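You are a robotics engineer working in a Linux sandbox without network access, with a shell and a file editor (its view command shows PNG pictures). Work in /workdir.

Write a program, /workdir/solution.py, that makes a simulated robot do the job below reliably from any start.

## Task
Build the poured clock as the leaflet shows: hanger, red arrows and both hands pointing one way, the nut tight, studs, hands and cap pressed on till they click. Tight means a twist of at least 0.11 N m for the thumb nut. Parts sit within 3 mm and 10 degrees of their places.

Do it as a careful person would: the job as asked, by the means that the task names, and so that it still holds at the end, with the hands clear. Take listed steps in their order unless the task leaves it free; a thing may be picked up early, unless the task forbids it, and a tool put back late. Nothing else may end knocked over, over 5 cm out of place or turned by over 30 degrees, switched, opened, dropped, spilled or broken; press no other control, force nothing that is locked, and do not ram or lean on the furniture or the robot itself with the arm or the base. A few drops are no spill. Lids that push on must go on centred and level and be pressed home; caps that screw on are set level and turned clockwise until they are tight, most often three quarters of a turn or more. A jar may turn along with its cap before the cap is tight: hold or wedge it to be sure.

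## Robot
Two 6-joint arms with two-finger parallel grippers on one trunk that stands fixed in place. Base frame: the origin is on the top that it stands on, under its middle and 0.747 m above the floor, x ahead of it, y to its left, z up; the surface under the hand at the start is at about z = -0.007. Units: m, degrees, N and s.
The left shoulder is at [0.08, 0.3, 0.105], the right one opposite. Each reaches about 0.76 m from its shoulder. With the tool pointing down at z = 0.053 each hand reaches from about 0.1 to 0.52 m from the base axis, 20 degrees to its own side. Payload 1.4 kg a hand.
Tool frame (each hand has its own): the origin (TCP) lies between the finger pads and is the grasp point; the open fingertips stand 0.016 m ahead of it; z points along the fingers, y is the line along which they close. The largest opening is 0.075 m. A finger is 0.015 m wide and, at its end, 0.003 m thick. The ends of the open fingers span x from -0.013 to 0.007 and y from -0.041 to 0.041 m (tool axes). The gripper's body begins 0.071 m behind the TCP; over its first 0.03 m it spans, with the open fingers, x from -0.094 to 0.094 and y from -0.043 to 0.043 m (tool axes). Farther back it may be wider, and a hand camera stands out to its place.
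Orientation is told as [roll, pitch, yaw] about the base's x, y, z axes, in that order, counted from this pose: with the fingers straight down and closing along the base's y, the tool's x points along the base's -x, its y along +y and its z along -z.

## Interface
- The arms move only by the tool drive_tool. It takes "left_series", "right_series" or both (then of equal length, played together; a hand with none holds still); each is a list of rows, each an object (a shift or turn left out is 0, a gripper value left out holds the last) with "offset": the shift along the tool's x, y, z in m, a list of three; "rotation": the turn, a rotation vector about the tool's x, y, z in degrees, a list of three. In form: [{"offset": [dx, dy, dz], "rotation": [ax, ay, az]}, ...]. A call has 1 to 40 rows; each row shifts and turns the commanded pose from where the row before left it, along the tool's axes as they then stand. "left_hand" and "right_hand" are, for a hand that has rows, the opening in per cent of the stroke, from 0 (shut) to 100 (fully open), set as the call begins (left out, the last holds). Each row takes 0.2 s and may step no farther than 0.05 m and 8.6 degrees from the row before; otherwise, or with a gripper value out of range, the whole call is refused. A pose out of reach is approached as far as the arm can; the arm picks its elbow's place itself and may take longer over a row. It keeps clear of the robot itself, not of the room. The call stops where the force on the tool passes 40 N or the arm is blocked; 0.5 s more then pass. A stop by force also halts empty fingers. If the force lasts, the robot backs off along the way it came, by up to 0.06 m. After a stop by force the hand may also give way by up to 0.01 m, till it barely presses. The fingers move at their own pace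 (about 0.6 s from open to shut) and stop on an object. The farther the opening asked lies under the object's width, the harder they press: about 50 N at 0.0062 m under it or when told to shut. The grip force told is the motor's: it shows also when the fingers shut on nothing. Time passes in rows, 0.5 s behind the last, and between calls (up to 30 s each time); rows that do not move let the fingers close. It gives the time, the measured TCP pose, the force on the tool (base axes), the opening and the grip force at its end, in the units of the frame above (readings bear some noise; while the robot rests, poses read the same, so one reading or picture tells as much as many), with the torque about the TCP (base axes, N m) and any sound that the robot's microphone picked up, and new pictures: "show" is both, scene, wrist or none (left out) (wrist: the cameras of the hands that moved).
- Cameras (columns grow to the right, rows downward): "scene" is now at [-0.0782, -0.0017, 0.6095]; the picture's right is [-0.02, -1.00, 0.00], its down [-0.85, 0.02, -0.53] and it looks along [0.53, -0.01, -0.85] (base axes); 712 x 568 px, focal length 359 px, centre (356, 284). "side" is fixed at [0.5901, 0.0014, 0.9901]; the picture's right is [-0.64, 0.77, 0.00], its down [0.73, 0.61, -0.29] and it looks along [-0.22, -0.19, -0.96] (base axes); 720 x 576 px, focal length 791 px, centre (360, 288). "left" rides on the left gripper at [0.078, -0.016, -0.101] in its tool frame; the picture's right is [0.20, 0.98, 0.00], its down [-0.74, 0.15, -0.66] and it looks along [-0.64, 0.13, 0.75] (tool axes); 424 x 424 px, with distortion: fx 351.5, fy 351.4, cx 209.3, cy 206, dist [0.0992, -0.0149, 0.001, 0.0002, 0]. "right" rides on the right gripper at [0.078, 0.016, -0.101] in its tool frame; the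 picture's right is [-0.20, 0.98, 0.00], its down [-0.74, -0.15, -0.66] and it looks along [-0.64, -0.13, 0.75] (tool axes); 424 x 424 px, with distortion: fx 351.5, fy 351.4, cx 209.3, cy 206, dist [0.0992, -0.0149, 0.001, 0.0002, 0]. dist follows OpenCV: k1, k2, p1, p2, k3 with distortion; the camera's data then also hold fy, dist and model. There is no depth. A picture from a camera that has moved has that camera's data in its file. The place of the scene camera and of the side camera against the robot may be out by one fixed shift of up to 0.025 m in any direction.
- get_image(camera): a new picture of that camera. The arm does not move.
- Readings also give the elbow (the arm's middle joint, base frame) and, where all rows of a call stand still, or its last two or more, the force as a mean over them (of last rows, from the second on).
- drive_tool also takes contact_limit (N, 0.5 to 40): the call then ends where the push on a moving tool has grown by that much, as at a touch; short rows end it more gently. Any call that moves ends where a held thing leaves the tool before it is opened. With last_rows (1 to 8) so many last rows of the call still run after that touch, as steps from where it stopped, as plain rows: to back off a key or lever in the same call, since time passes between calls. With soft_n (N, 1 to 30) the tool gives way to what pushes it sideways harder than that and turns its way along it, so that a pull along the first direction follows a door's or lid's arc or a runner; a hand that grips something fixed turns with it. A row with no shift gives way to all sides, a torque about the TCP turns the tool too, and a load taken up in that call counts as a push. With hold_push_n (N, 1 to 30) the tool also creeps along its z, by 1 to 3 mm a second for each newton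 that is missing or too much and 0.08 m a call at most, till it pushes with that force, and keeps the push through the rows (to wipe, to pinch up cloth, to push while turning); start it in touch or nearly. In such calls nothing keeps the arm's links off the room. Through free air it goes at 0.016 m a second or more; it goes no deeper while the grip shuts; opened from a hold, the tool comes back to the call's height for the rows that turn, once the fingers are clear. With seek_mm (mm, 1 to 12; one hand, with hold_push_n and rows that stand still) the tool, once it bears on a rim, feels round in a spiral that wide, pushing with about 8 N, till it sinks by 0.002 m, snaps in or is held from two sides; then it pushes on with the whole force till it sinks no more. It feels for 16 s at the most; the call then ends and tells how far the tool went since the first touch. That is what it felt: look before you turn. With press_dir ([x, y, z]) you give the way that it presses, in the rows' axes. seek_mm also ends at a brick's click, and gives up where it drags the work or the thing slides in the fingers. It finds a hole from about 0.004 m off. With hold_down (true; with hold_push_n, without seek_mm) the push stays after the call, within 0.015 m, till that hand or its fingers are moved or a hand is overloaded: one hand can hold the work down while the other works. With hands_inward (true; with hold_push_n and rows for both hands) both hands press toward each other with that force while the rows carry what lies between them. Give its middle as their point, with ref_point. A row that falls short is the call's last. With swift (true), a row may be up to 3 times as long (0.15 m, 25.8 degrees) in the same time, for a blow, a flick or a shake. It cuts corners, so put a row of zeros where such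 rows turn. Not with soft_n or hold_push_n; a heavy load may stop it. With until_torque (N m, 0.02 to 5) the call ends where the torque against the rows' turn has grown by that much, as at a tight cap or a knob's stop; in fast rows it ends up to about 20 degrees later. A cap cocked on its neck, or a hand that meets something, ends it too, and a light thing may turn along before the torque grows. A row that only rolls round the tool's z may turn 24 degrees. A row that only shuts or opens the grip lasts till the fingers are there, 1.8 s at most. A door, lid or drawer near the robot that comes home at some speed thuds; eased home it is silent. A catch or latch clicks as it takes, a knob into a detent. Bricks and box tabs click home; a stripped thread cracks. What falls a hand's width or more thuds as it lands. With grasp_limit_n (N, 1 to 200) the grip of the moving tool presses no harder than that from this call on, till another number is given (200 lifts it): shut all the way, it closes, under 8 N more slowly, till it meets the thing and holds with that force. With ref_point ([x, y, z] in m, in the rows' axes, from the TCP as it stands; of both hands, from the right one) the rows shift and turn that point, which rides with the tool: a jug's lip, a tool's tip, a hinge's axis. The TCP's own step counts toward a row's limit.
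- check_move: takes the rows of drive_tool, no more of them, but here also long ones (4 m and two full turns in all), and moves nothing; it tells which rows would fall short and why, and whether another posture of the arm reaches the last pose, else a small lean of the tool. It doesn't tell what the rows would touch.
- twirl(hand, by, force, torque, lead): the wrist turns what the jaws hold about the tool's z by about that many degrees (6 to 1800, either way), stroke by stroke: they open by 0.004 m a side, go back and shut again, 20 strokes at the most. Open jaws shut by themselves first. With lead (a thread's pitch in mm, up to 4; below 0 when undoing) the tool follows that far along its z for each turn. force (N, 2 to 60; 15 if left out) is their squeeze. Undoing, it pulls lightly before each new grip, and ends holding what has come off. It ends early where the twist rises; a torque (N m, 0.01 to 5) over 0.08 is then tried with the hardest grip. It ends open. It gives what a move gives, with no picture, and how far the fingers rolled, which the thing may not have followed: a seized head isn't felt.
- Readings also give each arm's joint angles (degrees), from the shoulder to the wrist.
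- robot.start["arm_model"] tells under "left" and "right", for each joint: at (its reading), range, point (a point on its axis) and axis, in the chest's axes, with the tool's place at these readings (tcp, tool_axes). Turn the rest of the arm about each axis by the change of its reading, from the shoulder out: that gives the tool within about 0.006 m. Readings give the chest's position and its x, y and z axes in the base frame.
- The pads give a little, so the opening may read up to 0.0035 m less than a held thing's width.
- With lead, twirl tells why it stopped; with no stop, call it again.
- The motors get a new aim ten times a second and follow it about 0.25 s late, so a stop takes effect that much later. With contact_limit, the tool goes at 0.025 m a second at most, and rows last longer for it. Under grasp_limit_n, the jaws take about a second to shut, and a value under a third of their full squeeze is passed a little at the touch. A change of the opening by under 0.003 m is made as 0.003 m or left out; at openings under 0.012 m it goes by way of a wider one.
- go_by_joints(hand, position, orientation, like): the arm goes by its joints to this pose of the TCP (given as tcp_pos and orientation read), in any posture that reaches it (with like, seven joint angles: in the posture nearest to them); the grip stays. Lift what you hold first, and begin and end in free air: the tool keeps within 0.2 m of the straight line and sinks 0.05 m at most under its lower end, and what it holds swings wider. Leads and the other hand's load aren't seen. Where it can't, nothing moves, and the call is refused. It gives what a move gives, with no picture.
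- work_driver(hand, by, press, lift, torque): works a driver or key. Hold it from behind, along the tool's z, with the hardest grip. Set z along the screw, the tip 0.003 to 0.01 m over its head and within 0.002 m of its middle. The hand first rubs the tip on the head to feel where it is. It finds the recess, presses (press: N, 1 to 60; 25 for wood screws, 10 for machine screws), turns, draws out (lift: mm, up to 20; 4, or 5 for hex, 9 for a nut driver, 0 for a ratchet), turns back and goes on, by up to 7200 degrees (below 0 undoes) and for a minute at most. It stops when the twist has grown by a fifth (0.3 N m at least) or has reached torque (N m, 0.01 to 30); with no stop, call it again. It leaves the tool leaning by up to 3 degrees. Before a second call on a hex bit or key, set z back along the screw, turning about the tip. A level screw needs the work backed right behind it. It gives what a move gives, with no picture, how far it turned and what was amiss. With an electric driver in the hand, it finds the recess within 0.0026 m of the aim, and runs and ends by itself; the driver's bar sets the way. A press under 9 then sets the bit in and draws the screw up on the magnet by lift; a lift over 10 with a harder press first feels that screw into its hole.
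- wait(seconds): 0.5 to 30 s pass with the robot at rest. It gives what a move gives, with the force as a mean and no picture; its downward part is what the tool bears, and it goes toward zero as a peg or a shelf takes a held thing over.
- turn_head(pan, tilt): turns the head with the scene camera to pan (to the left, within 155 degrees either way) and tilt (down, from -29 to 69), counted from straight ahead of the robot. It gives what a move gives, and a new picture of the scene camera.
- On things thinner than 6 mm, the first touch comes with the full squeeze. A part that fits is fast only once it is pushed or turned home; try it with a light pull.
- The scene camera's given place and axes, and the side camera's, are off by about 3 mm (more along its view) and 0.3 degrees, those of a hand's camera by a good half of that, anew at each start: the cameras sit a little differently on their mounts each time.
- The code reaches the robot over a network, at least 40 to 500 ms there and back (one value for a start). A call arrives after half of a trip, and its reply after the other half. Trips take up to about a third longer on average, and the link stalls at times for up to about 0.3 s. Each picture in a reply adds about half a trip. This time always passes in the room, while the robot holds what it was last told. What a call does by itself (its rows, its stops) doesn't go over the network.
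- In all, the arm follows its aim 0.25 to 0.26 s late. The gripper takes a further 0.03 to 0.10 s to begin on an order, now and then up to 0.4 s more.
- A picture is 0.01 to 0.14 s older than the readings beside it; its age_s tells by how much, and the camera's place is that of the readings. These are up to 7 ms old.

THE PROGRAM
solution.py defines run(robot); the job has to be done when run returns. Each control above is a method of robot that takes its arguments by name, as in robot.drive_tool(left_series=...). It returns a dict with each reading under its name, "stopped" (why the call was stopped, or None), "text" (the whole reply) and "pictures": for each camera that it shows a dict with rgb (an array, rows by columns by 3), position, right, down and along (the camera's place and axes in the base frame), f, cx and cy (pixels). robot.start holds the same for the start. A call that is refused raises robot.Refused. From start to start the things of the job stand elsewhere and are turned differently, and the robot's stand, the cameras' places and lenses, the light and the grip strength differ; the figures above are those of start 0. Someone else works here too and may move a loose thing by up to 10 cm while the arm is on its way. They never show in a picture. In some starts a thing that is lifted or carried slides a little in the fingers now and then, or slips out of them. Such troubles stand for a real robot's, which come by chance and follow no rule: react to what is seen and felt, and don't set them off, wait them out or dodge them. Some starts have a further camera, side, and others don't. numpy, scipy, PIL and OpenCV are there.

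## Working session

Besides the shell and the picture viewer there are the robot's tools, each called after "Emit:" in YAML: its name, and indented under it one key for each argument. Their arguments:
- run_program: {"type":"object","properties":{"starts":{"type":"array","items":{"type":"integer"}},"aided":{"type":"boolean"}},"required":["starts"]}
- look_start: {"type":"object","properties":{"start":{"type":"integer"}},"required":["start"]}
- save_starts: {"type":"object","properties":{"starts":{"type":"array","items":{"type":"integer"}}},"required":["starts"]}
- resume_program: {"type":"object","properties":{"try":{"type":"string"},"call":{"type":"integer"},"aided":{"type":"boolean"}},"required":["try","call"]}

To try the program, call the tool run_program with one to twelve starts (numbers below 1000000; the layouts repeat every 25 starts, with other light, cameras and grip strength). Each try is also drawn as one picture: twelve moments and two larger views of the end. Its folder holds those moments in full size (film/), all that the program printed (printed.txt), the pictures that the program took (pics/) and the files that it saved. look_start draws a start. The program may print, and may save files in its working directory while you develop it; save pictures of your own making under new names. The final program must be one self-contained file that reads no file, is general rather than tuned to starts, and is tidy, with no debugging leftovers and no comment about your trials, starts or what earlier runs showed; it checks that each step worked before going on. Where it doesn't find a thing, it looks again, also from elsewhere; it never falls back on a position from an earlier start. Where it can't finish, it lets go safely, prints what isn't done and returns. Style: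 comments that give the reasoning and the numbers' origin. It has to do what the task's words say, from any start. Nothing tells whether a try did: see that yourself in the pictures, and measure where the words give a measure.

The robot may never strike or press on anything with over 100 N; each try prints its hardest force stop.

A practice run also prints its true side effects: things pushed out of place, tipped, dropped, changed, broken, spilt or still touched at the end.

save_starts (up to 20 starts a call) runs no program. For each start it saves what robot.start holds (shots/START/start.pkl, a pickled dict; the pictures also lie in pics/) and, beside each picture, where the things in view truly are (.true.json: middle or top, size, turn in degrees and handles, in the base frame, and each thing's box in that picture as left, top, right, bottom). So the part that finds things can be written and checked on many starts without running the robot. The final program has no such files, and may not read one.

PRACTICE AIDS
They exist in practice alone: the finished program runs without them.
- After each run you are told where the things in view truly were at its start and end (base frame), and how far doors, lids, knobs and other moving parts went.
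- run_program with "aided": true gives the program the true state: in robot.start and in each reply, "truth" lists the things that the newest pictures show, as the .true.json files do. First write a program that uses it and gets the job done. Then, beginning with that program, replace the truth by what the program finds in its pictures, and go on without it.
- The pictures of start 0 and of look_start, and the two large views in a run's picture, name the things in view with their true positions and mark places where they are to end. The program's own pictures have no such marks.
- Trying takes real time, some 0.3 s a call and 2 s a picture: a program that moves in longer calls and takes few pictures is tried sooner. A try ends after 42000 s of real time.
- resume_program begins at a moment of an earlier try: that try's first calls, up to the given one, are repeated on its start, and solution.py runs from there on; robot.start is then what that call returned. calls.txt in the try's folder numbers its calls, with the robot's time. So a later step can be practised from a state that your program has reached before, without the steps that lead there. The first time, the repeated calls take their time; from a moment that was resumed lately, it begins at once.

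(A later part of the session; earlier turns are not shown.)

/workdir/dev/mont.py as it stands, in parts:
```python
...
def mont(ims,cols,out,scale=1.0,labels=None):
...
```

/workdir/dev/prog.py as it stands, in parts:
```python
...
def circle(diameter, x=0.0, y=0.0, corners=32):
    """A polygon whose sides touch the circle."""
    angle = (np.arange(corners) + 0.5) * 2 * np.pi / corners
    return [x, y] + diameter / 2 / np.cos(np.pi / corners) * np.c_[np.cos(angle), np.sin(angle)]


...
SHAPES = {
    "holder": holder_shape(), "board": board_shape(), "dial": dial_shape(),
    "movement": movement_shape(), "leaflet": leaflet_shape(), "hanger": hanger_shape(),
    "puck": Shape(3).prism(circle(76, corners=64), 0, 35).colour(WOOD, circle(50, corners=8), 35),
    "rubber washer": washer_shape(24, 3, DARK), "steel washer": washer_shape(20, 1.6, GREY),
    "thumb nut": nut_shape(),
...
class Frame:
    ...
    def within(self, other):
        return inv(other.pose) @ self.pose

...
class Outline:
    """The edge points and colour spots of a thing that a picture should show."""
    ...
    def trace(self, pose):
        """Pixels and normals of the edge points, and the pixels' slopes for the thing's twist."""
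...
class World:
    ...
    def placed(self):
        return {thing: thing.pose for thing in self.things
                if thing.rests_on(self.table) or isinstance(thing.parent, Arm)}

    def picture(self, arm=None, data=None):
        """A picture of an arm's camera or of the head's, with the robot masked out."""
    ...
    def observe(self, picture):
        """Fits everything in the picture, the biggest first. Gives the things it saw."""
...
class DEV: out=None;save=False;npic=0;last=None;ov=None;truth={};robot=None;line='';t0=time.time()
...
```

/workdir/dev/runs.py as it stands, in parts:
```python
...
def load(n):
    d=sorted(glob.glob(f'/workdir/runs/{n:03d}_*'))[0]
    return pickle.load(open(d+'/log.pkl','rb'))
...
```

```bash
cd /workdir; cat src/h_search.py src/i_handling.py; for f in hooks build m1 m2 m3 m4 ed ov off; do echo "#### $f"; cat dev/$f.py; done; cat dev/L; cat solution.py
```

```text
# ------------------------------------------------------------------ finding the kit

class Finder(Mover):
    def __init__(self, robot):
        super().__init__(robot)
        self.kit = {name: self.new(name) for name in SHAPES if name != "stud"}
        self.studs = [self.new("stud") for _ in range(4)]
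        for name, (x, y, angle) in ON_BOARD.items():
            self.kit[name].put(self.kit["board"], shift(x, y, 18) @ turn(Z, angle),
                               doubt(0.6, 0.15, 0.3, 1))
        self.specks = []
        self.kit["puck"].put(self.kit["dial"], shift(z=-35), doubt(2))

    def calibrate_camera(self, arm, picture):
        """The fingers' outline tells how the camera sits on the gripper."""
        fingers = Thing(self.belief, "fingers", finger_outline(arm.opening))
        fingers.put(arm, np.eye(4), doubt(0.05, 0.05))
        log_picture(self, picture)  #dev
        picture.clear[:] = 1
        return self.fit(picture, fingers)

    def head_picture(self, pan, tilt=52):
        reply = self.robot.turn_head(pan=pan, tilt=tilt)
        return self.picture(None, reply["pictures"]["scene"])

    def survey(self):
        for arm in self.arms:
            self.calibrate_camera(arm, self.picture(arm, self.robot.start["pictures"][arm.name]))
            arm.drive(self.route(arm, PARKED, STROKE), 24)
            self.calibrate_camera(arm, self.picture(arm))
        pictures = []
        big = [self.kit[name] for name in ("holder", "board", "dial", "movement", "leaflet")]
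        for pan in (0, 40, -40):
            pictures.append(self.head_picture(pan))
            for thing in big:
                if not thing.parent:
                    self.find(pictures[-1], thing)
        self.note_walls(pictures)
        self.kit["puck"].hand_over(self.table)
        for arm in self.arms:
            for thing, roll in zip(big[:4], (0, 50, -50, 0)):
                if norm(thing.pose[:2, 3] - [60, arm.side * ARM_Y]) < 620 or thing is big[0]:
                    seen = self.view(thing.pose[:3, 3], 270, roll=roll, arms=[arm])
                    for other in seen & set(big[2:4]):
                        self.read_arrow(self.last, other)
        for picture in pictures:
            self.note_specks(picture)
        self.find_knobs()
        log_truth(*big, *(t for t in self.studs + [self.kit["cap"]] if t.parent))  #dev

    def note_specks(self, picture):
        """Notes where the picture shows gold or red of a stud's size that is not accounted for."""
        relief, view = self.relief(), inv(picture.camera.pose)
        known = np.concatenate([np.c_[apply(pose, thing.shape.spots[:, :3]), thing.shape.spots[:, 3:]]
                                for thing, pose in self.placed().items()])
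        for name, kind in (("stud", GOLD), ("cap", RED)):
            member = picture.layers[0][..., kind] * picture.clear
            count, labels, _, centres = cv2.connectedComponentsWithStats(np.uint8(member > 0.3))
            areas = np.bincount(labels.ravel(), member.ravel())
            others = picture.project(apply(view, known[(known[:, 3] == kind) & (known[:, 4] > 0), :3]))
            for k in np.flatnonzero(areas[1:] > 1.5) + 1:
                ray = picture.on_level(centres[[k] * 23], self.table.pose[2, 3] + np.c_[52:6:-2])
                point = ray[np.argmax(ray[:, 2] - 9.1 < relief.height(ray, 0))]
                width = 12 * picture.focal[0] / apply(view, point[None])[0, 2]
                size = areas[k] / width ** 2
                if (0.08 < size < 3.5 and norm(point) < 1100
                        and (norm(others - centres[k], axis=1) > width).all()):
                    self.specks.append((abs(np.log(size)) + (point[2] > 25), name, point))

    def support(self, point, without):
        """What a small thing at this place lies on, and the height of that."""
        best = self.table, self.table.pose[2, 3]
        for thing, pose in self.placed().items():
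            if thing.name in ("holder", "board", "dial", "puck", "movement") and thing is not without:
                for planes, corners in thing.shape.solids:
                    top = corners[:, 2].max()
                    inside = planes @ [*apply(inv(pose), point[None])[0, :2], top - 1, 1]
                    if inside.max() < 0 and pose[2, 3] + top > best[1]:
                        best = thing, pose[2, 3] + top
        return best

    def find_knobs(self):
        self.specks.sort(key=lambda speck: speck[0])
        log("specks", [(round(a, 1), b, c.round()) for a, b, c in self.specks])  #dev
        while self.specks:
            _, name, point = self.specks.pop(0)
            self.specks = [s for s in self.specks if s[1] != name or norm(s[2] - point) > 12]
            wanted = [thing for thing in self.things if thing.name == name and not thing.parent]
            if wanted:
                self.view(point, 190, 50)
                parent, z = self.support(point, None)
                self.try_poses(self.last, wanted[0], [
                    (parent, inv(parent.pose) @ shift(*point[:2], z), doubt(8, 0.15, 0.3))])
# ------------------------------------------------------------------ taking and setting down

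# For each part: its width between the pads, how far down (from its underside) the fingertips
# may reach at both ends of its way, and the step in degrees between the ways to take it.
HOLDS = {"movement": (56, 7, 90), "hanger": (22, -2, 180), "rubber washer": (24, -1.5, 10),
         "steel washer": (20, -2, 10), "thumb nut": (22.5, 1, 10), "stud": (12, 7, 10),
         "hour hand": (15, 0.5, 180), "minute hand": (15, 1.5, 180), "cap": (12, 3, 10),
         "dial": (5, 0, 5)}
ROUND = ("rubber washer", "steel washer", "thumb nut", "stud", "cap")
TIP = FINGER[0, 0]
# The dial is wider than the stroke, so it is pinched at its rim with the hand on its side.
# Its near edge is lifted so far that the gripper's body clears the table, and no more than
# its hole allows on the shaft.
DIAL_ROCK = 3.5 * DEG


def rocked(yaw):
    """Tips the dial on the far edge of its support, seen by a hand that points toward yaw."""
    return turn(Z, yaw) @ shift(38) @ turn(Y, DIAL_ROCK) @ shift(-38) @ turn(Z, -yaw)


def grips(name):
    """The tool's poses in a part's axes as [lean, way round], and a cost for each lean."""
    _, low, step = HOLDS[name]
    yaws = np.arange(90, 450, step) * DEG
    if name == "dial":
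        level = shift(-68, 0, 2.5) @ leaning(0, np.pi / 2) @ turn(Z, [[np.pi / 2], [-np.pi / 2]])
        return rocked(yaws) @ turn(Z, yaws) @ level, np.zeros(2)
    if name.endswith("hand"):           # the round hub may be taken a little askew of the blade
        yaws = np.add.outer(yaws, np.arange(-20, 21, 10) * DEG).ravel()
    leans = np.arange(-35, 56, 5) * DEG
    # The part's axis meets the fingers' end near its lower corner when they lean.
    across = np.clip(1.5 + 8 * leans, -2, 5)
    ends = twist(np.c_[-across, 0 * leans, -TIP - 2 * abs(np.sin(leans)), np.zeros((len(leans), 3))])
    return (shift(z=low) @ leaning(yaws, leans[:, None]) @ ends[:, None],
            (leans / (30 * DEG)) ** 2)


def gap_for(name):
    return HOLDS[name][0] + (25 if name == "dial" else 11)


class Handler(Finder):
    def awkwardness(self, arm, tools, part, lift, relief):
        """Cost of working at these tool poses and up to lift over them; inf if impossible."""
        flat = tools.reshape(-1, 4, 4)
        joints = arm.joints_at(np.array([flat, raised(flat, lift)]))
        room = joint_room(joints).min(0)
        fine = room > 2.5 * DEG
        cost = np.full(len(flat), np.inf)
        if fine.any():
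            crowding = relief.crowding(arm, flat[fine], gap_for(part.name))
            stretch = np.exp(-(joints[0, fine, 2] - 15 * DEG) / (8 * DEG))
            cost[fine] = (np.where(crowding >= 10, np.inf, 0.7 * crowding) + 3 * stretch
                          + 2 * np.exp(-room[fine] / (4 * DEG))
                          + 0.1 * (joints[0, fine, 4:] ** 2).sum(1))
        return cost.reshape(tools.shape[:-2])

    def grip_costs(self, part, poses, lift):
        """[arm, pose, lean, way round]; a round part may be turned any way, so there the
        best way stands for all."""
        tools = np.array(poses)[:, None, None] @ grips(part.name)[0]
        without = [part, self.kit["puck"], self.kit["holder"]] if part.name == "dial" else [part]
        return np.array([self.awkwardness(arm, tools, part, lift, self.relief(arm, without))
                         for arm in self.arms])

    def plan(self, part, target, lift):
        """The arm and the grip to bring a part to the target pose."""
        tools, lean_cost = grips(part.name)
        here = self.grip_costs(part, [part.pose], 30)[:, 0]
        there = self.grip_costs(part, [raised(target, 5)], lift)[:, 0]
        if part.name in ROUND:
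            there = there.min(-1, keepdims=True)
        cost = here + there + lean_cost[:, None]
        side, lean, way = np.unravel_index(cost.argmin(), cost.shape)
        log("plan", part.name, side, lean, way, cost.min(), np.isfinite(here).sum((1, 2)), np.isfinite(there).sum((1, 2)))  #dev
        if not np.isfinite(cost.min()):
            raise Trouble(f"no hand can bring the {part.name} to its place")
        return self.arms[side], tools[lean, way]

    def close_in(self, arm, goal, tolerance, tries=8):
        """Moves and looks until the tool is within the tolerance of goal(). The joints stick
        and slip, so each try is a new draw; the tolerance widens a little with each."""
        for attempt in range(tries):
            arm.move(goal())
            seen = self.look(arm)
            miss = goal()[:3, 3] - arm.pose[:3, 3]
            log("   miss", miss)  #dev
            if (abs(miss) < np.multiply(tolerance, 1 + 0.12 * attempt)).all():
                return seen
        if norm(miss) > 3.5:
            raise Trouble(f"the {arm.name} hand came up against something")
        return seen

    def take(self, part, arm, grip):
        self.travel(arm, raised(part.pose @ grip, 30), gap_for(part.name) + 12)
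        if part not in self.look(arm):
            raise Trouble(f"the {part.name} is not where it was")
        arm.move(raised(part.pose @ grip, 11), opening=gap_for(part.name))
        self.look(arm)
        self.close_in(arm, lambda: part.pose @ grip, (1.2, 1.2, 0.7))
        self.grasp(part, arm)
        arm.move(raised(arm.pose, 28), 5)
        if part not in self.look(arm):
            raise Trouble(f"the {part.name} is not in the fingers")
        log("   in hand", untwist(grip @ part.within(arm)) * [1, 1, 1, 57, 57, 57])  #dev

    def grasp(self, part, arm):
        width = HOLDS[part.name][0]
        arm.set_opening(width - 2.5 if part.name == "rubber washer" else 0)
        if not width - 4.5 < arm.opening < width + 2.5:
            raise Trouble(f"the fingers did not close on the {part.name}")
        if isinstance(part.parent, Thing):
            part.parent.loosen(doubt(0.5, 0, 0, 0.3))
        part.hand_over(arm)
        arm.held = part
        self.square_up(part, arm)

    def square_up(self, part, arm):
        """The closing pads push the part to their middle and turn its faces along theirs."""
        local = part.within(arm)
        across = local[1, :3]               # the closing direction in the part's axes
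        middle = np.array([0, 0, 2.5 if part.name == "dial" else HOLDS[part.name][1] + 3])
        flat_sided = part.name in ("dial", "movement", "hanger")
        face = np.round(across) if flat_sided else across * [1, 1, 0] / norm(across[:2])
        step = shift(*middle) @ twist(np.r_[0, 0, 0, np.cross(face, across)]) @ shift(*-middle)
        part.hand_over(arm, shift(*-across * (local @ [*middle, 1])[1]) @ step)
        part.loosen(doubt(0.4, 0.25, 1, 1))
#### hooks
# ---- dev hooks
import pickle,os,time,json,traceback,sys
np.set_printoptions(suppress=True,linewidth=200,precision=2)
cv2.setNumThreads(1)
class DEV: out=None;save=False;npic=0;last=None;ov=None;truth={};robot=None;line='';t0=time.time()
def log(*a):
    flush_picture()
    if DEV.out: print(*a,file=DEV.out,flush=True)
def flush_picture():
    if DEV.line and DEV.out: print(f'   p{DEV.npic}:'+DEV.line,file=DEV.out,flush=True)
    if DEV.line and DEV.save and DEV.ov is not None: cv2.imwrite(f'ov/{DEV.npic:03d}.jpg',DEV.ov,[cv2.IMWRITE_JPEG_QUALITY,88])
    DEV.line=''
def log_picture(world,picture):
    if picture is DEV.last: return
    flush_picture();DEV.last=picture;DEV.npic+=1;DEV.line=' '
    DEV.ov=cv2.resize(picture.rgb[...,::-1],None,fx=2,fy=2,interpolation=cv2.INTER_CUBIC)
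    if DEV.save:
        os.makedirs('ov',exist_ok=True);arm=[a for a in world.arms if a.camera is picture.camera]
        pickle.dump((world,arm[0] if arm else None,DEV.robot.data[id(picture.rgb)]),open(f'ov/{DEV.npic:03d}.pkl','wb'))
def log_fit(picture,outline,share,colour,merit,mean,cov):
    t=outline.thing;d=t.belief.mean-mean;s=np.sqrt(np.diag(cov))+1e-9;m=np.sqrt(abs((d/s)@np.linalg.solve(cov/np.outer(s,s)+1e-9*np.eye(len(d)),d/s)))
    DEV.line+=f" {t.name[:4]}{'' if merit else '!'}({len(outline.edges)} {share:.2f} {colour:.1f} m{m:.1f})"
    if DEV.ov is not None and picture is DEV.last:
        for u in outline.trace(t.within(picture.camera))[0]:
            if abs(u).max()<2000: cv2.circle(DEV.ov,tuple(np.round(((u+.5)*2-.5)*16).astype(int)),13,(0,255,0) if merit else (255,0,255),-1,cv2.LINE_AA,4)
def extras(r): return {k:v for k,v in r.items() if not k.startswith(('left_','right_','chest','head','left j','right j')) and k not in('stopped','text','time','truth','pictures')}
def log_move(arm,n,options,r):
    if DEV.save:
        with open('moves.pkl','ab') as f: pickle.dump(dict(n=DEV.robot.n,rows=n,side=arm.side,aim=arm.aim,slack=arm.slack,cmd=joints_for(arm.side,arm.command),q=arm.joints,F=r[arm.name+'_ft_force'],T=r[arm.name+'_wrist_torque'],trim=arm.trim,t=r['time'],stopped=r['stopped']),f)
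    o={k:v for k,v in options.items() if k!='show'}
    log(f"  c{DEV.robot.n} {arm.name[0]} {n}r at",arm.pose[:3,3].round(1),'lag',(arm.command[:3,3]-arm.reading[:3,3]).round(1),'F',np.array(r[arm.name+'_ft_force']).round(0),f'op {arm.opening:.1f}',o or '',r['stopped'] or '',extras(r) or '')
class Proxy:
    def __init__(s,r): s.r=r;s.start=r.start;s.Refused=r.Refused;s.n=0;s.data={};s.note(r.start)
    def __reduce__(s): return (the_robot,())
    def note(s,r):
        for p in (r.get('pictures') or {}).values(): s.data[id(p['rgb'])]=p
        while len(s.data)>12: s.data.pop(next(iter(s.data)))
        if r.get('truth'): DEV.truth=r['truth']
    def __getattr__(s,k):
        f=getattr(s.r,k)
        def g(**a):
            s.n+=1;r=f(**a);s.note(r);return r
        return g
def the_robot(): return DEV.robot
def log_truth(*things):
    for t in things:
        c=[o for o in DEV.truth if o['name'].endswith(t.name)]
        if c:
            p=apply(t.pose,(t.shape.corners.min(0)+t.shape.corners.max(0))[None]/2)[0];o=min(c,key=lambda o:norm(np.array(o['centre'])*1e3-p))
            log('   TRUE',t.name,np.array(o['centre'])*1e3,'z',np.array(o['foot_top_z'])*1e3,'yaw',o['yaw'],'tilt',o.get('tilt'),'| est',p.round(1),f'yaw {yaw_of(t.pose)/DEG:.1f} tilt {tilt_of(t.pose)/DEG:.1f}')
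def checkpoint(job,tag):
    log(f'== {tag} call {DEV.robot.n} real {time.time()-DEV.t0:.0f}s cpu {time.process_time():.0f}s')
    os.makedirs('ck',exist_ok=True);pickle.dump((job,DEV.npic),open(f'ck/{DEV.robot.n}.pkl','wb'))
def dev_run(robot):
    DEV.robot=Proxy(robot);DEV.out=open('log.txt','w');DEV.save=True;job=None
    if robot.start.get('time',1)>0.5:
        tr,n=open('/workdir/dev/resume.txt').read().split();DEV.robot.n=int(n);job,DEV.npic=pickle.load(open(f'/workdir/runs/{tr}/ck/{n}.pkl','rb'))
        for t in job.things: t.shape=SHAPES[t.name]
    try: main(DEV.robot,job)
    except Exception: log(traceback.format_exc());print(traceback.format_exc()[-900:])
    log('end',DEV.robot.n,'calls',DEV.npic,'pictures',f'real {time.time()-DEV.t0:.0f}s cpu {time.process_time():.0f}s')
def main(robot,job):
    (job or Job(robot)).build()
#### build
"""python dev/build.py [final] [main file]  ->  solution.py ; always writes dev/prog.py (importable dev build)"""
import glob,sys,re
src='\n\n'.join(open(f).read() for f in sorted(glob.glob('/workdir/src/*.py')))
open('/workdir/dev/prog.py','w').write(src+'\n\n'+open('/workdir/dev/hooks.py').read())
if 'final' in sys.argv:
    open('/workdir/solution.py','w').write(''.join(l for l in src.splitlines(True) if not l.rstrip().endswith('#dev')))
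elif len(sys.argv)>1:
    extra=open('/workdir/dev/'+sys.argv[1]).read() if sys.argv[1].endswith('.py') else ''
    open('/workdir/dev/live.py','w').write(open('/workdir/dev/prog.py').read()+'\n'+extra)
    open('/workdir/solution.py','w').write("import sys,importlib.util as u\ndef run(robot):\n    s=u.spec_from_file_location('prog','/workdir/dev/live.py');m=u.module_from_spec(s);sys.modules['prog']=m;s.loader.exec_module(m);m.dev_run(robot)\n")
#### m1
def lower(j,arm,p,seat,ledge,end):
    goal=lambda h:seat()@shift(z=h)@inv(p.within(arm))
    j.close_in(arm,lambda:goal(ledge+2),(.45,.45,1.2))
    push=np.zeros(3);free=True;stuck=0
    for k in range(25):
        off=(inv(seat())@p.pose)[:3,3];h=off[2]
        log('   off',off,'push',push,'stuck',stuck);log_truth(p)
        if h<end+.6 or stuck>2: break
        if not free: push=np.clip(push-.5*seat()[:3,:3]@(off*[1,1,0]),-2,2)
        g=shift(*push)@goal(max(h-4,end-1.5))
        if stuck:
            checkpoint(j,'stuck');r=arm.steered([{}]*3,hold_push_n=5,seek_mm=2,press_dir=(-arm.pose[2,:3]).tolist());log(r['text'][:300]);push*=0
        else: arm.move(g,1.5,free=free)
        free=False;j.look(arm)
        stuck=stuck+1 if (inv(seat())@p.pose)[2,3]>h-1 else 0
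def main(robot,j):
    if not j: j=Handler(robot);j.survey();checkpoint(j,'surveyed')
    H=j.kit['holder'];M=j.kit['movement']
    for name,z,ledges in(('movement',12,[6.2]),('hanger',29,[40,21.6]),('rubber washer',30.2,[38.8,20.4]),('dial',33.2,[36,17.4]),('steel washer',38.2,[30.8,12.4])):
        p=j.kit[name]
        if p.rests_on(H): continue
        if isinstance(p.parent,Arm): arm=p.parent
        else: arm,grip=j.plan(p,H.pose@shift(z=z),ledges[0]+15);j.take(p,arm,grip);log_truth(p);checkpoint(j,'held '+name)
        spin=np.eye(4)
        if name in ROUND:
            A=np.arange(0,360,5)*DEG;spin=turn(Z,A[j.awkwardness(arm,H.pose@shift(z=z+5)@turn(Z,A)@inv(p.within(arm)),p,ledges[0]+15,j.relief(arm)).argmin()])
        if name=='dial': d=inv(p.within(arm))[:3,2];spin=rocked(np.arctan2(d[1],d[0]))
        seat=(lambda:H.pose@shift(z=z)) if name=='movement' else (lambda:M.pose@shift(z=z-12)@spin)
        goal=lambda h:raised(seat(),h)@inv(p.within(arm))
        j.travel(arm,goal(ledges[0]+18));j.look(arm)
        for l in ledges[:-1]: j.close_in(arm,lambda:goal(l+2.5),1.5)
        lower(j,arm,p,seat,ledges[-1],max(0,-HOLDS[name][1]))
        p.hand_over(H if name=='movement' else M);arm.held=None
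        arm.set_opening(gap_for(name));L=p.within(p.parent);p.put(p.parent,shift(z=12 if name=='movement' else z-12)@turn(Z,yaw_of(L)),doubt(.4,.1,.1,1.5))
        if name=='dial': arm.move(arm.pose@shift(z=-35),8,free=False)
        arm.move(raised(arm.pose,55),8,free=False);j.look(arm);log_truth(p);checkpoint(j,'put '+name)
#### m2
def main(robot,j):
    a=j.arms[0];yaw=-60*DEG;B=shift(60,300,0)@turn(Z,yaw);T=B@shift(520,0,110)@leaning(0,33*DEG)
    FRICTION[:]=0;a.drive(np.linspace(a.aim,joints_for(1,T),12))
    x=np.zeros(3)
    for d,n in [((0,0,0),1)]*6+[((0,0,0),10)]*3+[((-1,0,0),1)]*6+[((1,0,0),1)]*6+[((-.2,0,0),1)]*8+[((-5,0,0),2),((5,0,0),2)]*3+[((0,0,-2),2)]*6+[((0,0,2),2)]*6+[((0,0,-6),2),((0,0,6),2)]*3+[((0,0,-6),12),((0,0,6),12)]*2:
        a.drive([joints_for(1,shift(*B[:3,:3]@(x+np.array(d)*(k+1)/n))@T) for k in range(n)]);x=x+d
        log('S',d,n,B[:3,:3].T@(a.command[:3,3]-a.reading[:3,3]),((a.aim-a.joints)/DEG)[1:4],(a.joints/DEG)[1:4])
#### m3
exec(open('/workdir/dev/m1.py').read())
def rock(h,t,pv): return turn(Z,h)@shift(pv)@turn(Y,t*DEG)@shift(-pv)@turn(Z,-h)
def main(robot,j):
    K=j.kit;H,M,D=K['holder'],K['movement'],K['dial']
    if not D.rests_on(H):
        a=j.arms[1];Hs=np.arange(0,360,5)*DEG;best=(9e9,);th=25
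        R=j.relief(a,[D,K['puck']]);R0=j.relief(a)
        for flip in(1,-1):
            level=shift(-68,0,2.5)@leaning(0,np.pi/2)@turn(Z,flip*np.pi/2);P=upright(D.pose)@turn(Z,-yaw_of(D.pose))
            op=turn(Z,Hs)@shift(-75)@turn(Y,th*DEG)@shift(75,0,9.5)@level
            c=j.awkwardness(a,P@op,D,80,R)+j.awkwardness(a,P@op@shift(z=-35),D,30,R0)
            S=shift(*H.pose[:3,3]);q=j.awkwardness(a,S@shift(z=46)@rock(Hs,10,0)@turn(Z,Hs)@level,D,50,R0)
            q=q+j.awkwardness(a,S@shift(z=46)@rock(Hs,10,0)@turn(Z,Hs)@level@shift(z=-40),D,50,R0)+abs(Hs-.9)
            if c.min()+q.min()<best[0]: best=(c.min()+q.min(),inv(D.pose)@P@op[c.argmin()],inv(D.pose)@P@rock(Hs,th,38)[c.argmin()]@turn(Z,Hs[c.argmin()])@level,inv(D.pose)@P@turn(Z,Hs[c.argmin()])@level,Hs[q.argmin()])
        _,op,up,hold,hp=best
        j.travel(a,D.pose@op@shift(z=-35),32);j.look(a);j.close_in(a,lambda:D.pose@op@shift(z=-28),1.5);j.close_in(a,lambda:D.pose@op,1.5)
        a.follow(between(a.pose,D.pose@up,10),opening=14);a.set_opening(0);a.move(raised(a.pose,20),5)
        D.put(a,inv(hold),doubt(3,.3,1,3));a.held=D;j.look(a);log_truth(D,K['puck']);log(untwist(hold@D.within(a)));checkpoint(j,'held dial')
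        d=inv(D.within(a))[:3,2];h=np.arctan2(d[1],d[0]);spin=turn(Z,hp-h-yaw_of(M.pose))@rock(h,10,0)
        seat=lambda:M.pose@shift(z=21.2)
        goal=lambda h:raised(seat()@spin,h)@inv(D.within(a))
        j.travel(a,goal(60));j.look(a)
        for h,t in((40,1.5),(28,1.5),(20,1),(13,1)): j.close_in(a,lambda:goal(h),(t,t,1.5),4);log_truth(D)
        a.held=None;a.set_opening(23);D.put(M,shift(z=21.2)@turn(Z,yaw_of(D.within(M))),doubt(.3,.1,.2,2))
        a.move(a.pose@shift(z=-38),6,free=False);a.move(raised(a.pose,60));j.look(a);log_truth(D);checkpoint(j,'put dial')
    a=j.arms[0]
    T=lambda y,h:shift(*M.pose[:3,3])@shift(z=26.2+h)@leaning(y*DEG,0)@shift(-1.5,0,-TIP)
    j.travel(a,T(-80,45),70);j.look(a);j.close_in(a,lambda:T(-80,3),1);log_truth(D,K['hanger'])
    a.move(T(-80,-5),2);a.follow([T(y,-5) for y in range(-80,1,5)],False);a.move(T(0,45),free=False);j.look(a);log_truth(D,K['hanger'])
    j.park(a);rng=np.random.default_rng(0);out=[]
    for k in range(260):
        a=j.arms[k%2]
        while 1:
            q=rng.uniform(*RANGES);T=link_poses(a.side,q)[6]
            if 10<T[2,3]<150 and T[2,2]<.1 and np.allclose(joints_for(a.side,T),q) and -150<T[0,3]<300 and T[1,3]*a.side<480: break
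        Q=np.r_[np.linspace(a.aim,np.r_[q[0],a.aim[1:4],q[4:]],15)[1:-1],np.linspace(np.r_[q[0],a.aim[1:4],q[4:]],q,27)];P=[a.command,*link_poses(a.side,Q)[6]]
        rows=[{'offset':(s[:3]/1e3).tolist(),'rotation':(s[3:]/DEG).tolist()} for s in(untwist(inv(x)@y) for x,y in zip(P,P[1:]))]
        try: r=robot.check_move(**{a.name+'_series':rows});out.append((a.side,Q,r['text']))
        except Exception as e: out.append((a.side,Q,'REF'+str(e)))
    pickle.dump(out,open('cm.pkl','wb'))
#### m4
exec(open('/workdir/dev/m1.py').read())
def bring(j,p,seat0,ledges,end):
    if isinstance(p.parent,Arm): arm=p.parent
    else: arm,grip=j.plan(p,seat0(),ledges[0]+15);j.take(p,arm,grip);log_truth(p);checkpoint(j,'held '+p.name)
    spin=np.eye(4)
    if p.name in ROUND:
        A=np.arange(0,360,5)*DEG;spin=turn(Z,A[j.awkwardness(arm,seat0()@shift(z=5)@turn(Z,A)@inv(p.within(arm)),p,ledges[0]+15,j.relief(arm)).argmin()])
    seat=lambda:seat0()@spin
    goal=lambda h:raised(seat(),h)@inv(p.within(arm))
    j.travel(arm,goal(ledges[0]+14));j.look(arm)
    for l in ledges[:-1]: j.close_in(arm,lambda:goal(l+2.5),1.5)
    lower(j,arm,p,seat,ledges[-1],end);return arm,seat
def main(robot,j):
    K=j.kit;H,M,D=K['holder'],K['movement'],K['dial']
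    p=K['steel washer'];arm,seat=bring(j,p,lambda:M.pose@shift(z=26.2),[30.8,12.4],2)
    arm.held=None;arm.set_opening(31);p.put(M,shift(z=26.2),doubt(.3,.1,.1));arm.move(raised(arm.pose,55),8,free=False);j.look(arm);log_truth(p)
    p=K['thumb nut'];arm,seat=bring(j,p,lambda:M.pose@shift(z=27.8),[29.2,10.8],5.3);checkpoint(j,'nut on')
#### ed
import re
def sub(f,*pairs):
    f='/workdir/src/'+f if '/' not in f else f;s=open(f).read()
    for a,b in zip(pairs[::2],pairs[1::2]):
        assert s.count(a)==1,(f,a,s.count(a));s=s.replace(a,b)
    open(f,'w').write(s)
def redef(f,name,new):
    """replace a def (with its body) by new text"""
    f='/workdir/src/'+f if '/' not in f else f;L=open(f).read().split('\n');I=[i for i,l in enumerate(L) if re.match(r' *(def|class) '+name+r'\b',l)];assert len(I)==1,(name,I)
    i=I[0];d=len(L[i])-len(L[i].lstrip());j=i+1
    while j<len(L) and (not L[j].strip() or len(L[j])-len(L[j].lstrip())>d): j+=1
    while new and not L[j-1].strip(): j-=1
    open(f,'w').write('\n'.join(L[:i]+(new.strip('\n').split('\n') if new else [])+L[j:]))
#### ov
"""ov.py RUN "pics" [cols] [scale] [x0,y0,x1,y1] [raw]"""
import sys,glob,cv2,pickle,numpy as np
from mont import mont
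a=sys.argv;d=sorted(glob.glob(f'/workdir/runs/{a[1]}' if '_' in a[1] else '/workdir/runs/*'))[-1];I=list(eval(a[2]))
if 'raw' in a:
    import prog
    ims=[cv2.resize((255*(pickle.load(open(f'{d}/ov/{i:03d}.pkl','rb'))[2]['rgb'][...,::-1]/255.)**.75).astype(np.uint8),None,fx=2,fy=2,interpolation=cv2.INTER_CUBIC) for i in I]
else: ims=[cv2.imread(f'{d}/ov/{i:03d}.jpg') for i in I]
if len(a)>5 and a[5]!='raw': x0,y0,x1,y1=[2*v for v in eval(a[5])];ims=[i[y0:y1,x0:x1] for i in ims]
mont(ims,int(a[3]) if len(a)>3 else 3,'/workdir/v/a.png',float(a[4]) if len(a)>4 else .6,I)
#### off
"""offline world from the true places"""
from prog import *
from truth import things,start
class Fake:
    def __init__(s,n): s.start=start(n);s.Refused=Exception
def world(n,cls=None):
    j=(cls or globals().get('Job',Handler))(Fake(n));T=things(n);z=[t for t in T if 'holder' in t['name']][0]['foot_top_z'][0]*1e3
    j.table.local=shift(z=z);studs=list(j.studs)
    for t in T:
        for k,th in list(j.kit.items())+[('stud',None)]:
            if t['name'].endswith(k) and k not in ON_BOARD and k!='puck':
                th=th or studs.pop(0);yaw=t['yaw']*DEG;c=(th.shape.corners.min(0)+th.shape.corners.max(0))/2
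                if k=='board':
                    h=[u for u in T if 'hanger' in u['name']]
                    if h: yaw=h[0]['yaw']*DEG
                th.put(j.table,shift(t['centre'][0]*1e3,t['centre'][1]*1e3,t['foot_top_z'][0]*1e3-z)@turn(Z,yaw)@shift(-c[0],-c[1]),doubt())
    B=j.kit['board']
    for t in T:
        for k in ON_BOARD:
            if t['name'].endswith(k) and not B.parent:
                th=j.kit[k];c=(th.shape.corners.min(0)+th.shape.corners.max(0))/2;yaw=t['yaw']*DEG+(np.pi/2 if k in ROUND else 0)
                B.put(j.table,shift(t['centre'][0]*1e3,t['centre'][1]*1e3,18)@turn(Z,yaw)@shift(-c[0],-c[1])@inv(th.local),doubt())
    return j
#!/bin/bash
# L RUN from-pattern [to-pattern] [width]
d=$(ls -d /workdir/runs/$1 | tail -1); sed -n "/$2/,/${3:-^end}/p" $d/log.txt | sed "s/{'\(left\|right\)_hand': [0-9.]*}//; s/  */ /g; s/\[ /[/g; s/\. / /g; s/\.\]/]/g" | cut -c1-${4:-170}
import sys,importlib.util as u
def run(robot):
    s=u.spec_from_file_location('prog','/workdir/dev/live.py');m=u.module_from_spec(s);sys.modules['prog']=m;s.loader.exec_module(m);m.dev_run(robot)
```

```bash
cd /workdir; ls runs | tail -12; dev/L '010*' 'surveyed' 'put movement' 150 | grep -n ' p[0-9]*:' | head -30; dev/L '014*' '.' 'put hanger' 150 | grep ' p[0-9]*:' | tail -12;  dev/L '017*' '.' '^end' 150 | grep ' p[0-9]*:' | tail -5
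```

```text
007_start7
008_start7
009_start7
010_start7
011_start7
012_start7
013_start7
014_start7
015_start7
016_start7
017_start7
018_start7
4: p23: move(239 0.82 0.9 m1.8) dial(49 0.90 0.7 m1.7) hold(41 0.73 0.7 m0.5) puck!(21 0.62 0.5 m2.0)
6: p24: move(258 0.80 0.9 m2.4) hold!(32 0.69 0.7 m0.4)
8: p25: move(275 0.75 0.9 m0.9) hold!(24 0.62 0.7 m0.3)
11: p26: move(257 0.80 0.8 m1.2) hold!(25 0.64 0.7 m0.8)
14: p27: move(268 0.76 0.8 m1.8) hold!(25 0.64 0.7 m0.6)
18: p28: move(261 0.79 0.8 m0.7) hold!(27 0.74 0.5 m0.7) dial(25 0.80 0.7 m0.5)
23: p29: move(261 0.75 0.9 m0.4) hold(166 0.94 0.9 m1.7)
25: p30: move(260 0.65 0.8 m0.3) hold(165 0.98 0.8 m1.2)
28: p31: move(260 0.72 0.8 m0.2) hold(164 0.95 0.8 m1.1)
31: p32: move(261 0.73 0.8 m0.2) hold(165 0.97 0.8 m1.3)
34: p33: move(260 0.74 0.8 m0.2) hold(165 0.94 0.8 m1.0)
39: p34: move(260 0.69 0.8 m0.1) hold(163 0.96 0.7 m1.1)
43: p35: move(260 0.68 0.8 m0.1) hold(164 0.95 0.7 m0.5)
47: p36: move(260 0.68 0.8 m0.1) hold(162 0.95 0.8 m0.7)
51: p37: move(260 0.68 0.9 m0.1) hold(163 0.96 0.8 m0.4)
55: p38: move(260 0.71 0.8 m0.2) hold(163 0.99 0.7 m0.3)
59: p39: move(260 0.68 0.7 m0.2) hold(161 0.96 0.7 m0.5)
63: p40: move(229 0.71 0.9 m0.2) hold(165 0.96 0.7 m1.7)
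68: p41: hold(262 0.90 0.9 m1.1) move(203 0.80 0.8 m1.7)
 p67: hold(237 0.99 0.9 m1.2) hang(147 0.88 0.1 m1.0) move(97 0.73 0.9 m1.4) rubb(88 0.82 0.4 m0.2) dial(81 0.95 0.9 m1.0)
 p68: hold(243 0.97 0.9 m0.5) hang(143 0.85 0.1 m1.1) move(110 0.68 0.8 m1.3) rubb(88 0.86 0.6 m0.3) dial(79 0.96 0.8 m0.3)
 p69: hold(236 0.97 0.9 m0.7) hang(142 0.88 0.1 m1.2) move(109 0.72 0.9 m1.4) rubb(92 0.88 0.4 m0.1) dial(83 0.98 0.9 m1.7)
 p70: hold(237 0.95 0.9 m1.1) hang(148 0.89 0.1 m1.1) move(112 0.78 0.8 m1.2) rubb(89 0.85 0.3 m0.1) dial(79 0.96 0.8 m0.7)
 p71: hold(236 0.98 0.9 m0.7) hang(140 0.80 0.1 m0.3) move(109 0.80 0.8 m1.3) rubb(88 0.82 0.6 m0.3) dial(74 0.96 0.8 m1.1)
 p72: hold(237 0.97 0.9 m1.2) hang(131 0.79 0.1 m0.8) move(129 0.66 0.9 m1.2) rubb(82 0.80 0.3 m0.3) dial(76 0.97 0.8 m1.4)
 p73: hold(228 0.97 0.9 m1.1) move(147 0.65 0.8 m1.1) hang(128 0.77 0.1 m0.6) rubb(84 0.82 0.5 m0.3) dial(77 0.97 0.8 m0.4)
 p74: hold(227 0.97 0.9 m0.6) move(145 0.61 0.8 m1.1) hang(119 0.84 0.1 m0.8) rubb(83 0.86 0.5 m0.3) dial(71 0.99 0.8 m0.5)
 p75: hold(227 0.94 0.8 m0.6) move(148 0.62 0.7 m0.8) hang(115 0.85 0.1 m0.7) rubb(81 0.83 0.5 m0.3) dial(73 0.97 0.8 m0.3)
 p76: hold(220 0.98 0.9 m0.4) move(144 0.64 0.8 m0.6) hang(115 0.84 0.1 m0.7) rubb(74 0.77 0.2 m0.2) dial(68 0.96 0.8 m0.5)
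 p77: hold(223 0.96 0.9 m0.6) move(144 0.62 0.9 m0.6) hang(113 0.85 0.1 m1.9) rubb!(73 0.78 0.0 m0.2) dial(67 0.97 0.8 m1.1)
 p78: hold(281 0.98 0.9 m0.9) move(150 0.66 0.8 m1.9) dial(93 0.98 0.9 m0.5) hang(64 0.84 0.1 m0.5) rubb(53 0.91 0.3 m1.0)
 p91: dial(159 0.91 0.9 m1.7) puck(92 0.86 0.4 m2.4) move!(50 0.66 0.5 m1.1) hold(22 0.86 0.7 m0.8)
 p92: dial(238 0.95 0.9 m1.3) boar(149 0.91 0.9 m2.0) hold(80 0.78 0.7 m2.7) move(56 0.75 0.5 m1.0) hour(19 0.95 0.5 m1.5)
 p93: dial(237 0.97 0.9 m1.2) move!(79 0.65 0.5 m0.4) boar(67 0.93 0.7 m1.8) hold(26 0.73 0.7 m0.9)
 p94: dial(230 0.94 0.9 m0.7) move(81 0.69 0.5 m0.7) boar(67 0.99 0.8 m0.6) hold!(25 0.72 0.7 m0.6)
 p95: dial(233 0.60 0.5 m0.7) move(52 0.81 0.5 m1.1) hold!(53 0.38 0.5 m3.9)
```

```bash
cd /workdir/dev; export OMP_NUM_THREADS=1; cat mont.py; cat > ov2.py <<'E'
"""ov2.py scale cols RUN:id:x0,y0,x1,y1 ...   raw crops with the present model's outline beside them"""
import sys,glob,cv2,pickle,numpy as np,prog
from prog import *
from mont import mont
S=float(sys.argv[1]);ims=[];lab=[]
for a in sys.argv[3:]:
    r,i,c=a.split(':')[:3];d=sorted(glob.glob(f'/workdir/runs/{r}*'))[-1];x0,y0,x1,y1=eval(c)
    w,arm,data=pickle.load(open(f'{d}/ov/{int(i):03d}.pkl','rb'))
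    for t in w.things: t.shape=SHAPES[t.name]
    p=w.picture(arm,data);seen=w.observe(p);print(a,DEV.line);DEV.line=''
    im=cv2.resize((255*(data['rgb'][y0:y1,x0:x1,::-1]/255.)**.75).astype(np.uint8),None,fx=S,fy=S,interpolation=cv2.INTER_CUBIC);ov=im.copy();B=w.placed()
    for t in B:
        o=w.outline(p,t,B) if hasattr(w,'outline') else Outline(p,t,B,not isinstance(t.parent,Arm))
        if len(o.edges):
            for u in o.trace(t.within(p.camera))[0]: cv2.circle(ov,tuple(np.round(((u-[x0,y0]+.5)*S-.5)*16).astype(int)),20,(0,255,0) if t in seen else (255,0,255),-1,cv2.LINE_AA,4)
    ims+=[ov] if a.endswith(':o') else [im,ov];lab+=[i]*(1 if a.endswith(':o') else 2)
mont(ims,int(sys.argv[2]),'/workdir/v/a.png',1,lab)
E
python ov2.py 2.6 2 010:35:100,60,380,330 014:76:130,130,410,300
```

```text
import cv2,numpy as np,sys
def mont(ims,cols,out,scale=1.0,labels=None):
    ims=[cv2.resize(i,None,fx=scale,fy=scale,interpolation=cv2.INTER_AREA if scale<1 else cv2.INTER_CUBIC) for i in ims]
    h=max(i.shape[0] for i in ims);w=max(i.shape[1] for i in ims)
    rows=(len(ims)+cols-1)//cols
    M=np.zeros((rows*h,cols*w,3),np.uint8)
    for k,i in enumerate(ims):
        if i.ndim==2: i=cv2.cvtColor(i,cv2.COLOR_GRAY2BGR)
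        i=i.copy()
        if labels: cv2.putText(i,str(labels[k]),(4,16),0,0.55,(0,255,255),1,cv2.LINE_AA)
        M[(k//cols)*h:(k//cols)*h+i.shape[0],(k%cols)*w:(k%cols)*w+i.shape[1]]=i
    cv2.imwrite(out,M)
def plot(series,W=640,H=200,lab=''):
    im=np.full((H,W,3),255,np.uint8);lo=min(s.min() for s,c in series);hi=max(s.max() for s,c in series)+1e-9
    for s,c in series:
        p=np.c_[np.linspace(5,W-5,len(s)),H-5-(s-lo)/(hi-lo)*(H-10)];cv2.polylines(im,[(p*16).astype(np.int32)],False,c,1,cv2.LINE_AA,4)
    cv2.putText(im,f'{lab} {lo:.2f}..{hi:.2f}',(5,12),0,.4,(0,0,0));return im
010:35:100,60,380,330   move(260 0.68 0.8 m0.1) hold(164 0.95 0.7 m0.5)
014:76:130,130,410,300   hold(220 0.98 0.9 m0.4) move(144 0.64 0.8 m0.6) hang(115 0.84 0.1 m0.7) rubb(74 0.77 0.2 m0.2) dial(68 0.96 0.8 m0.5)
```

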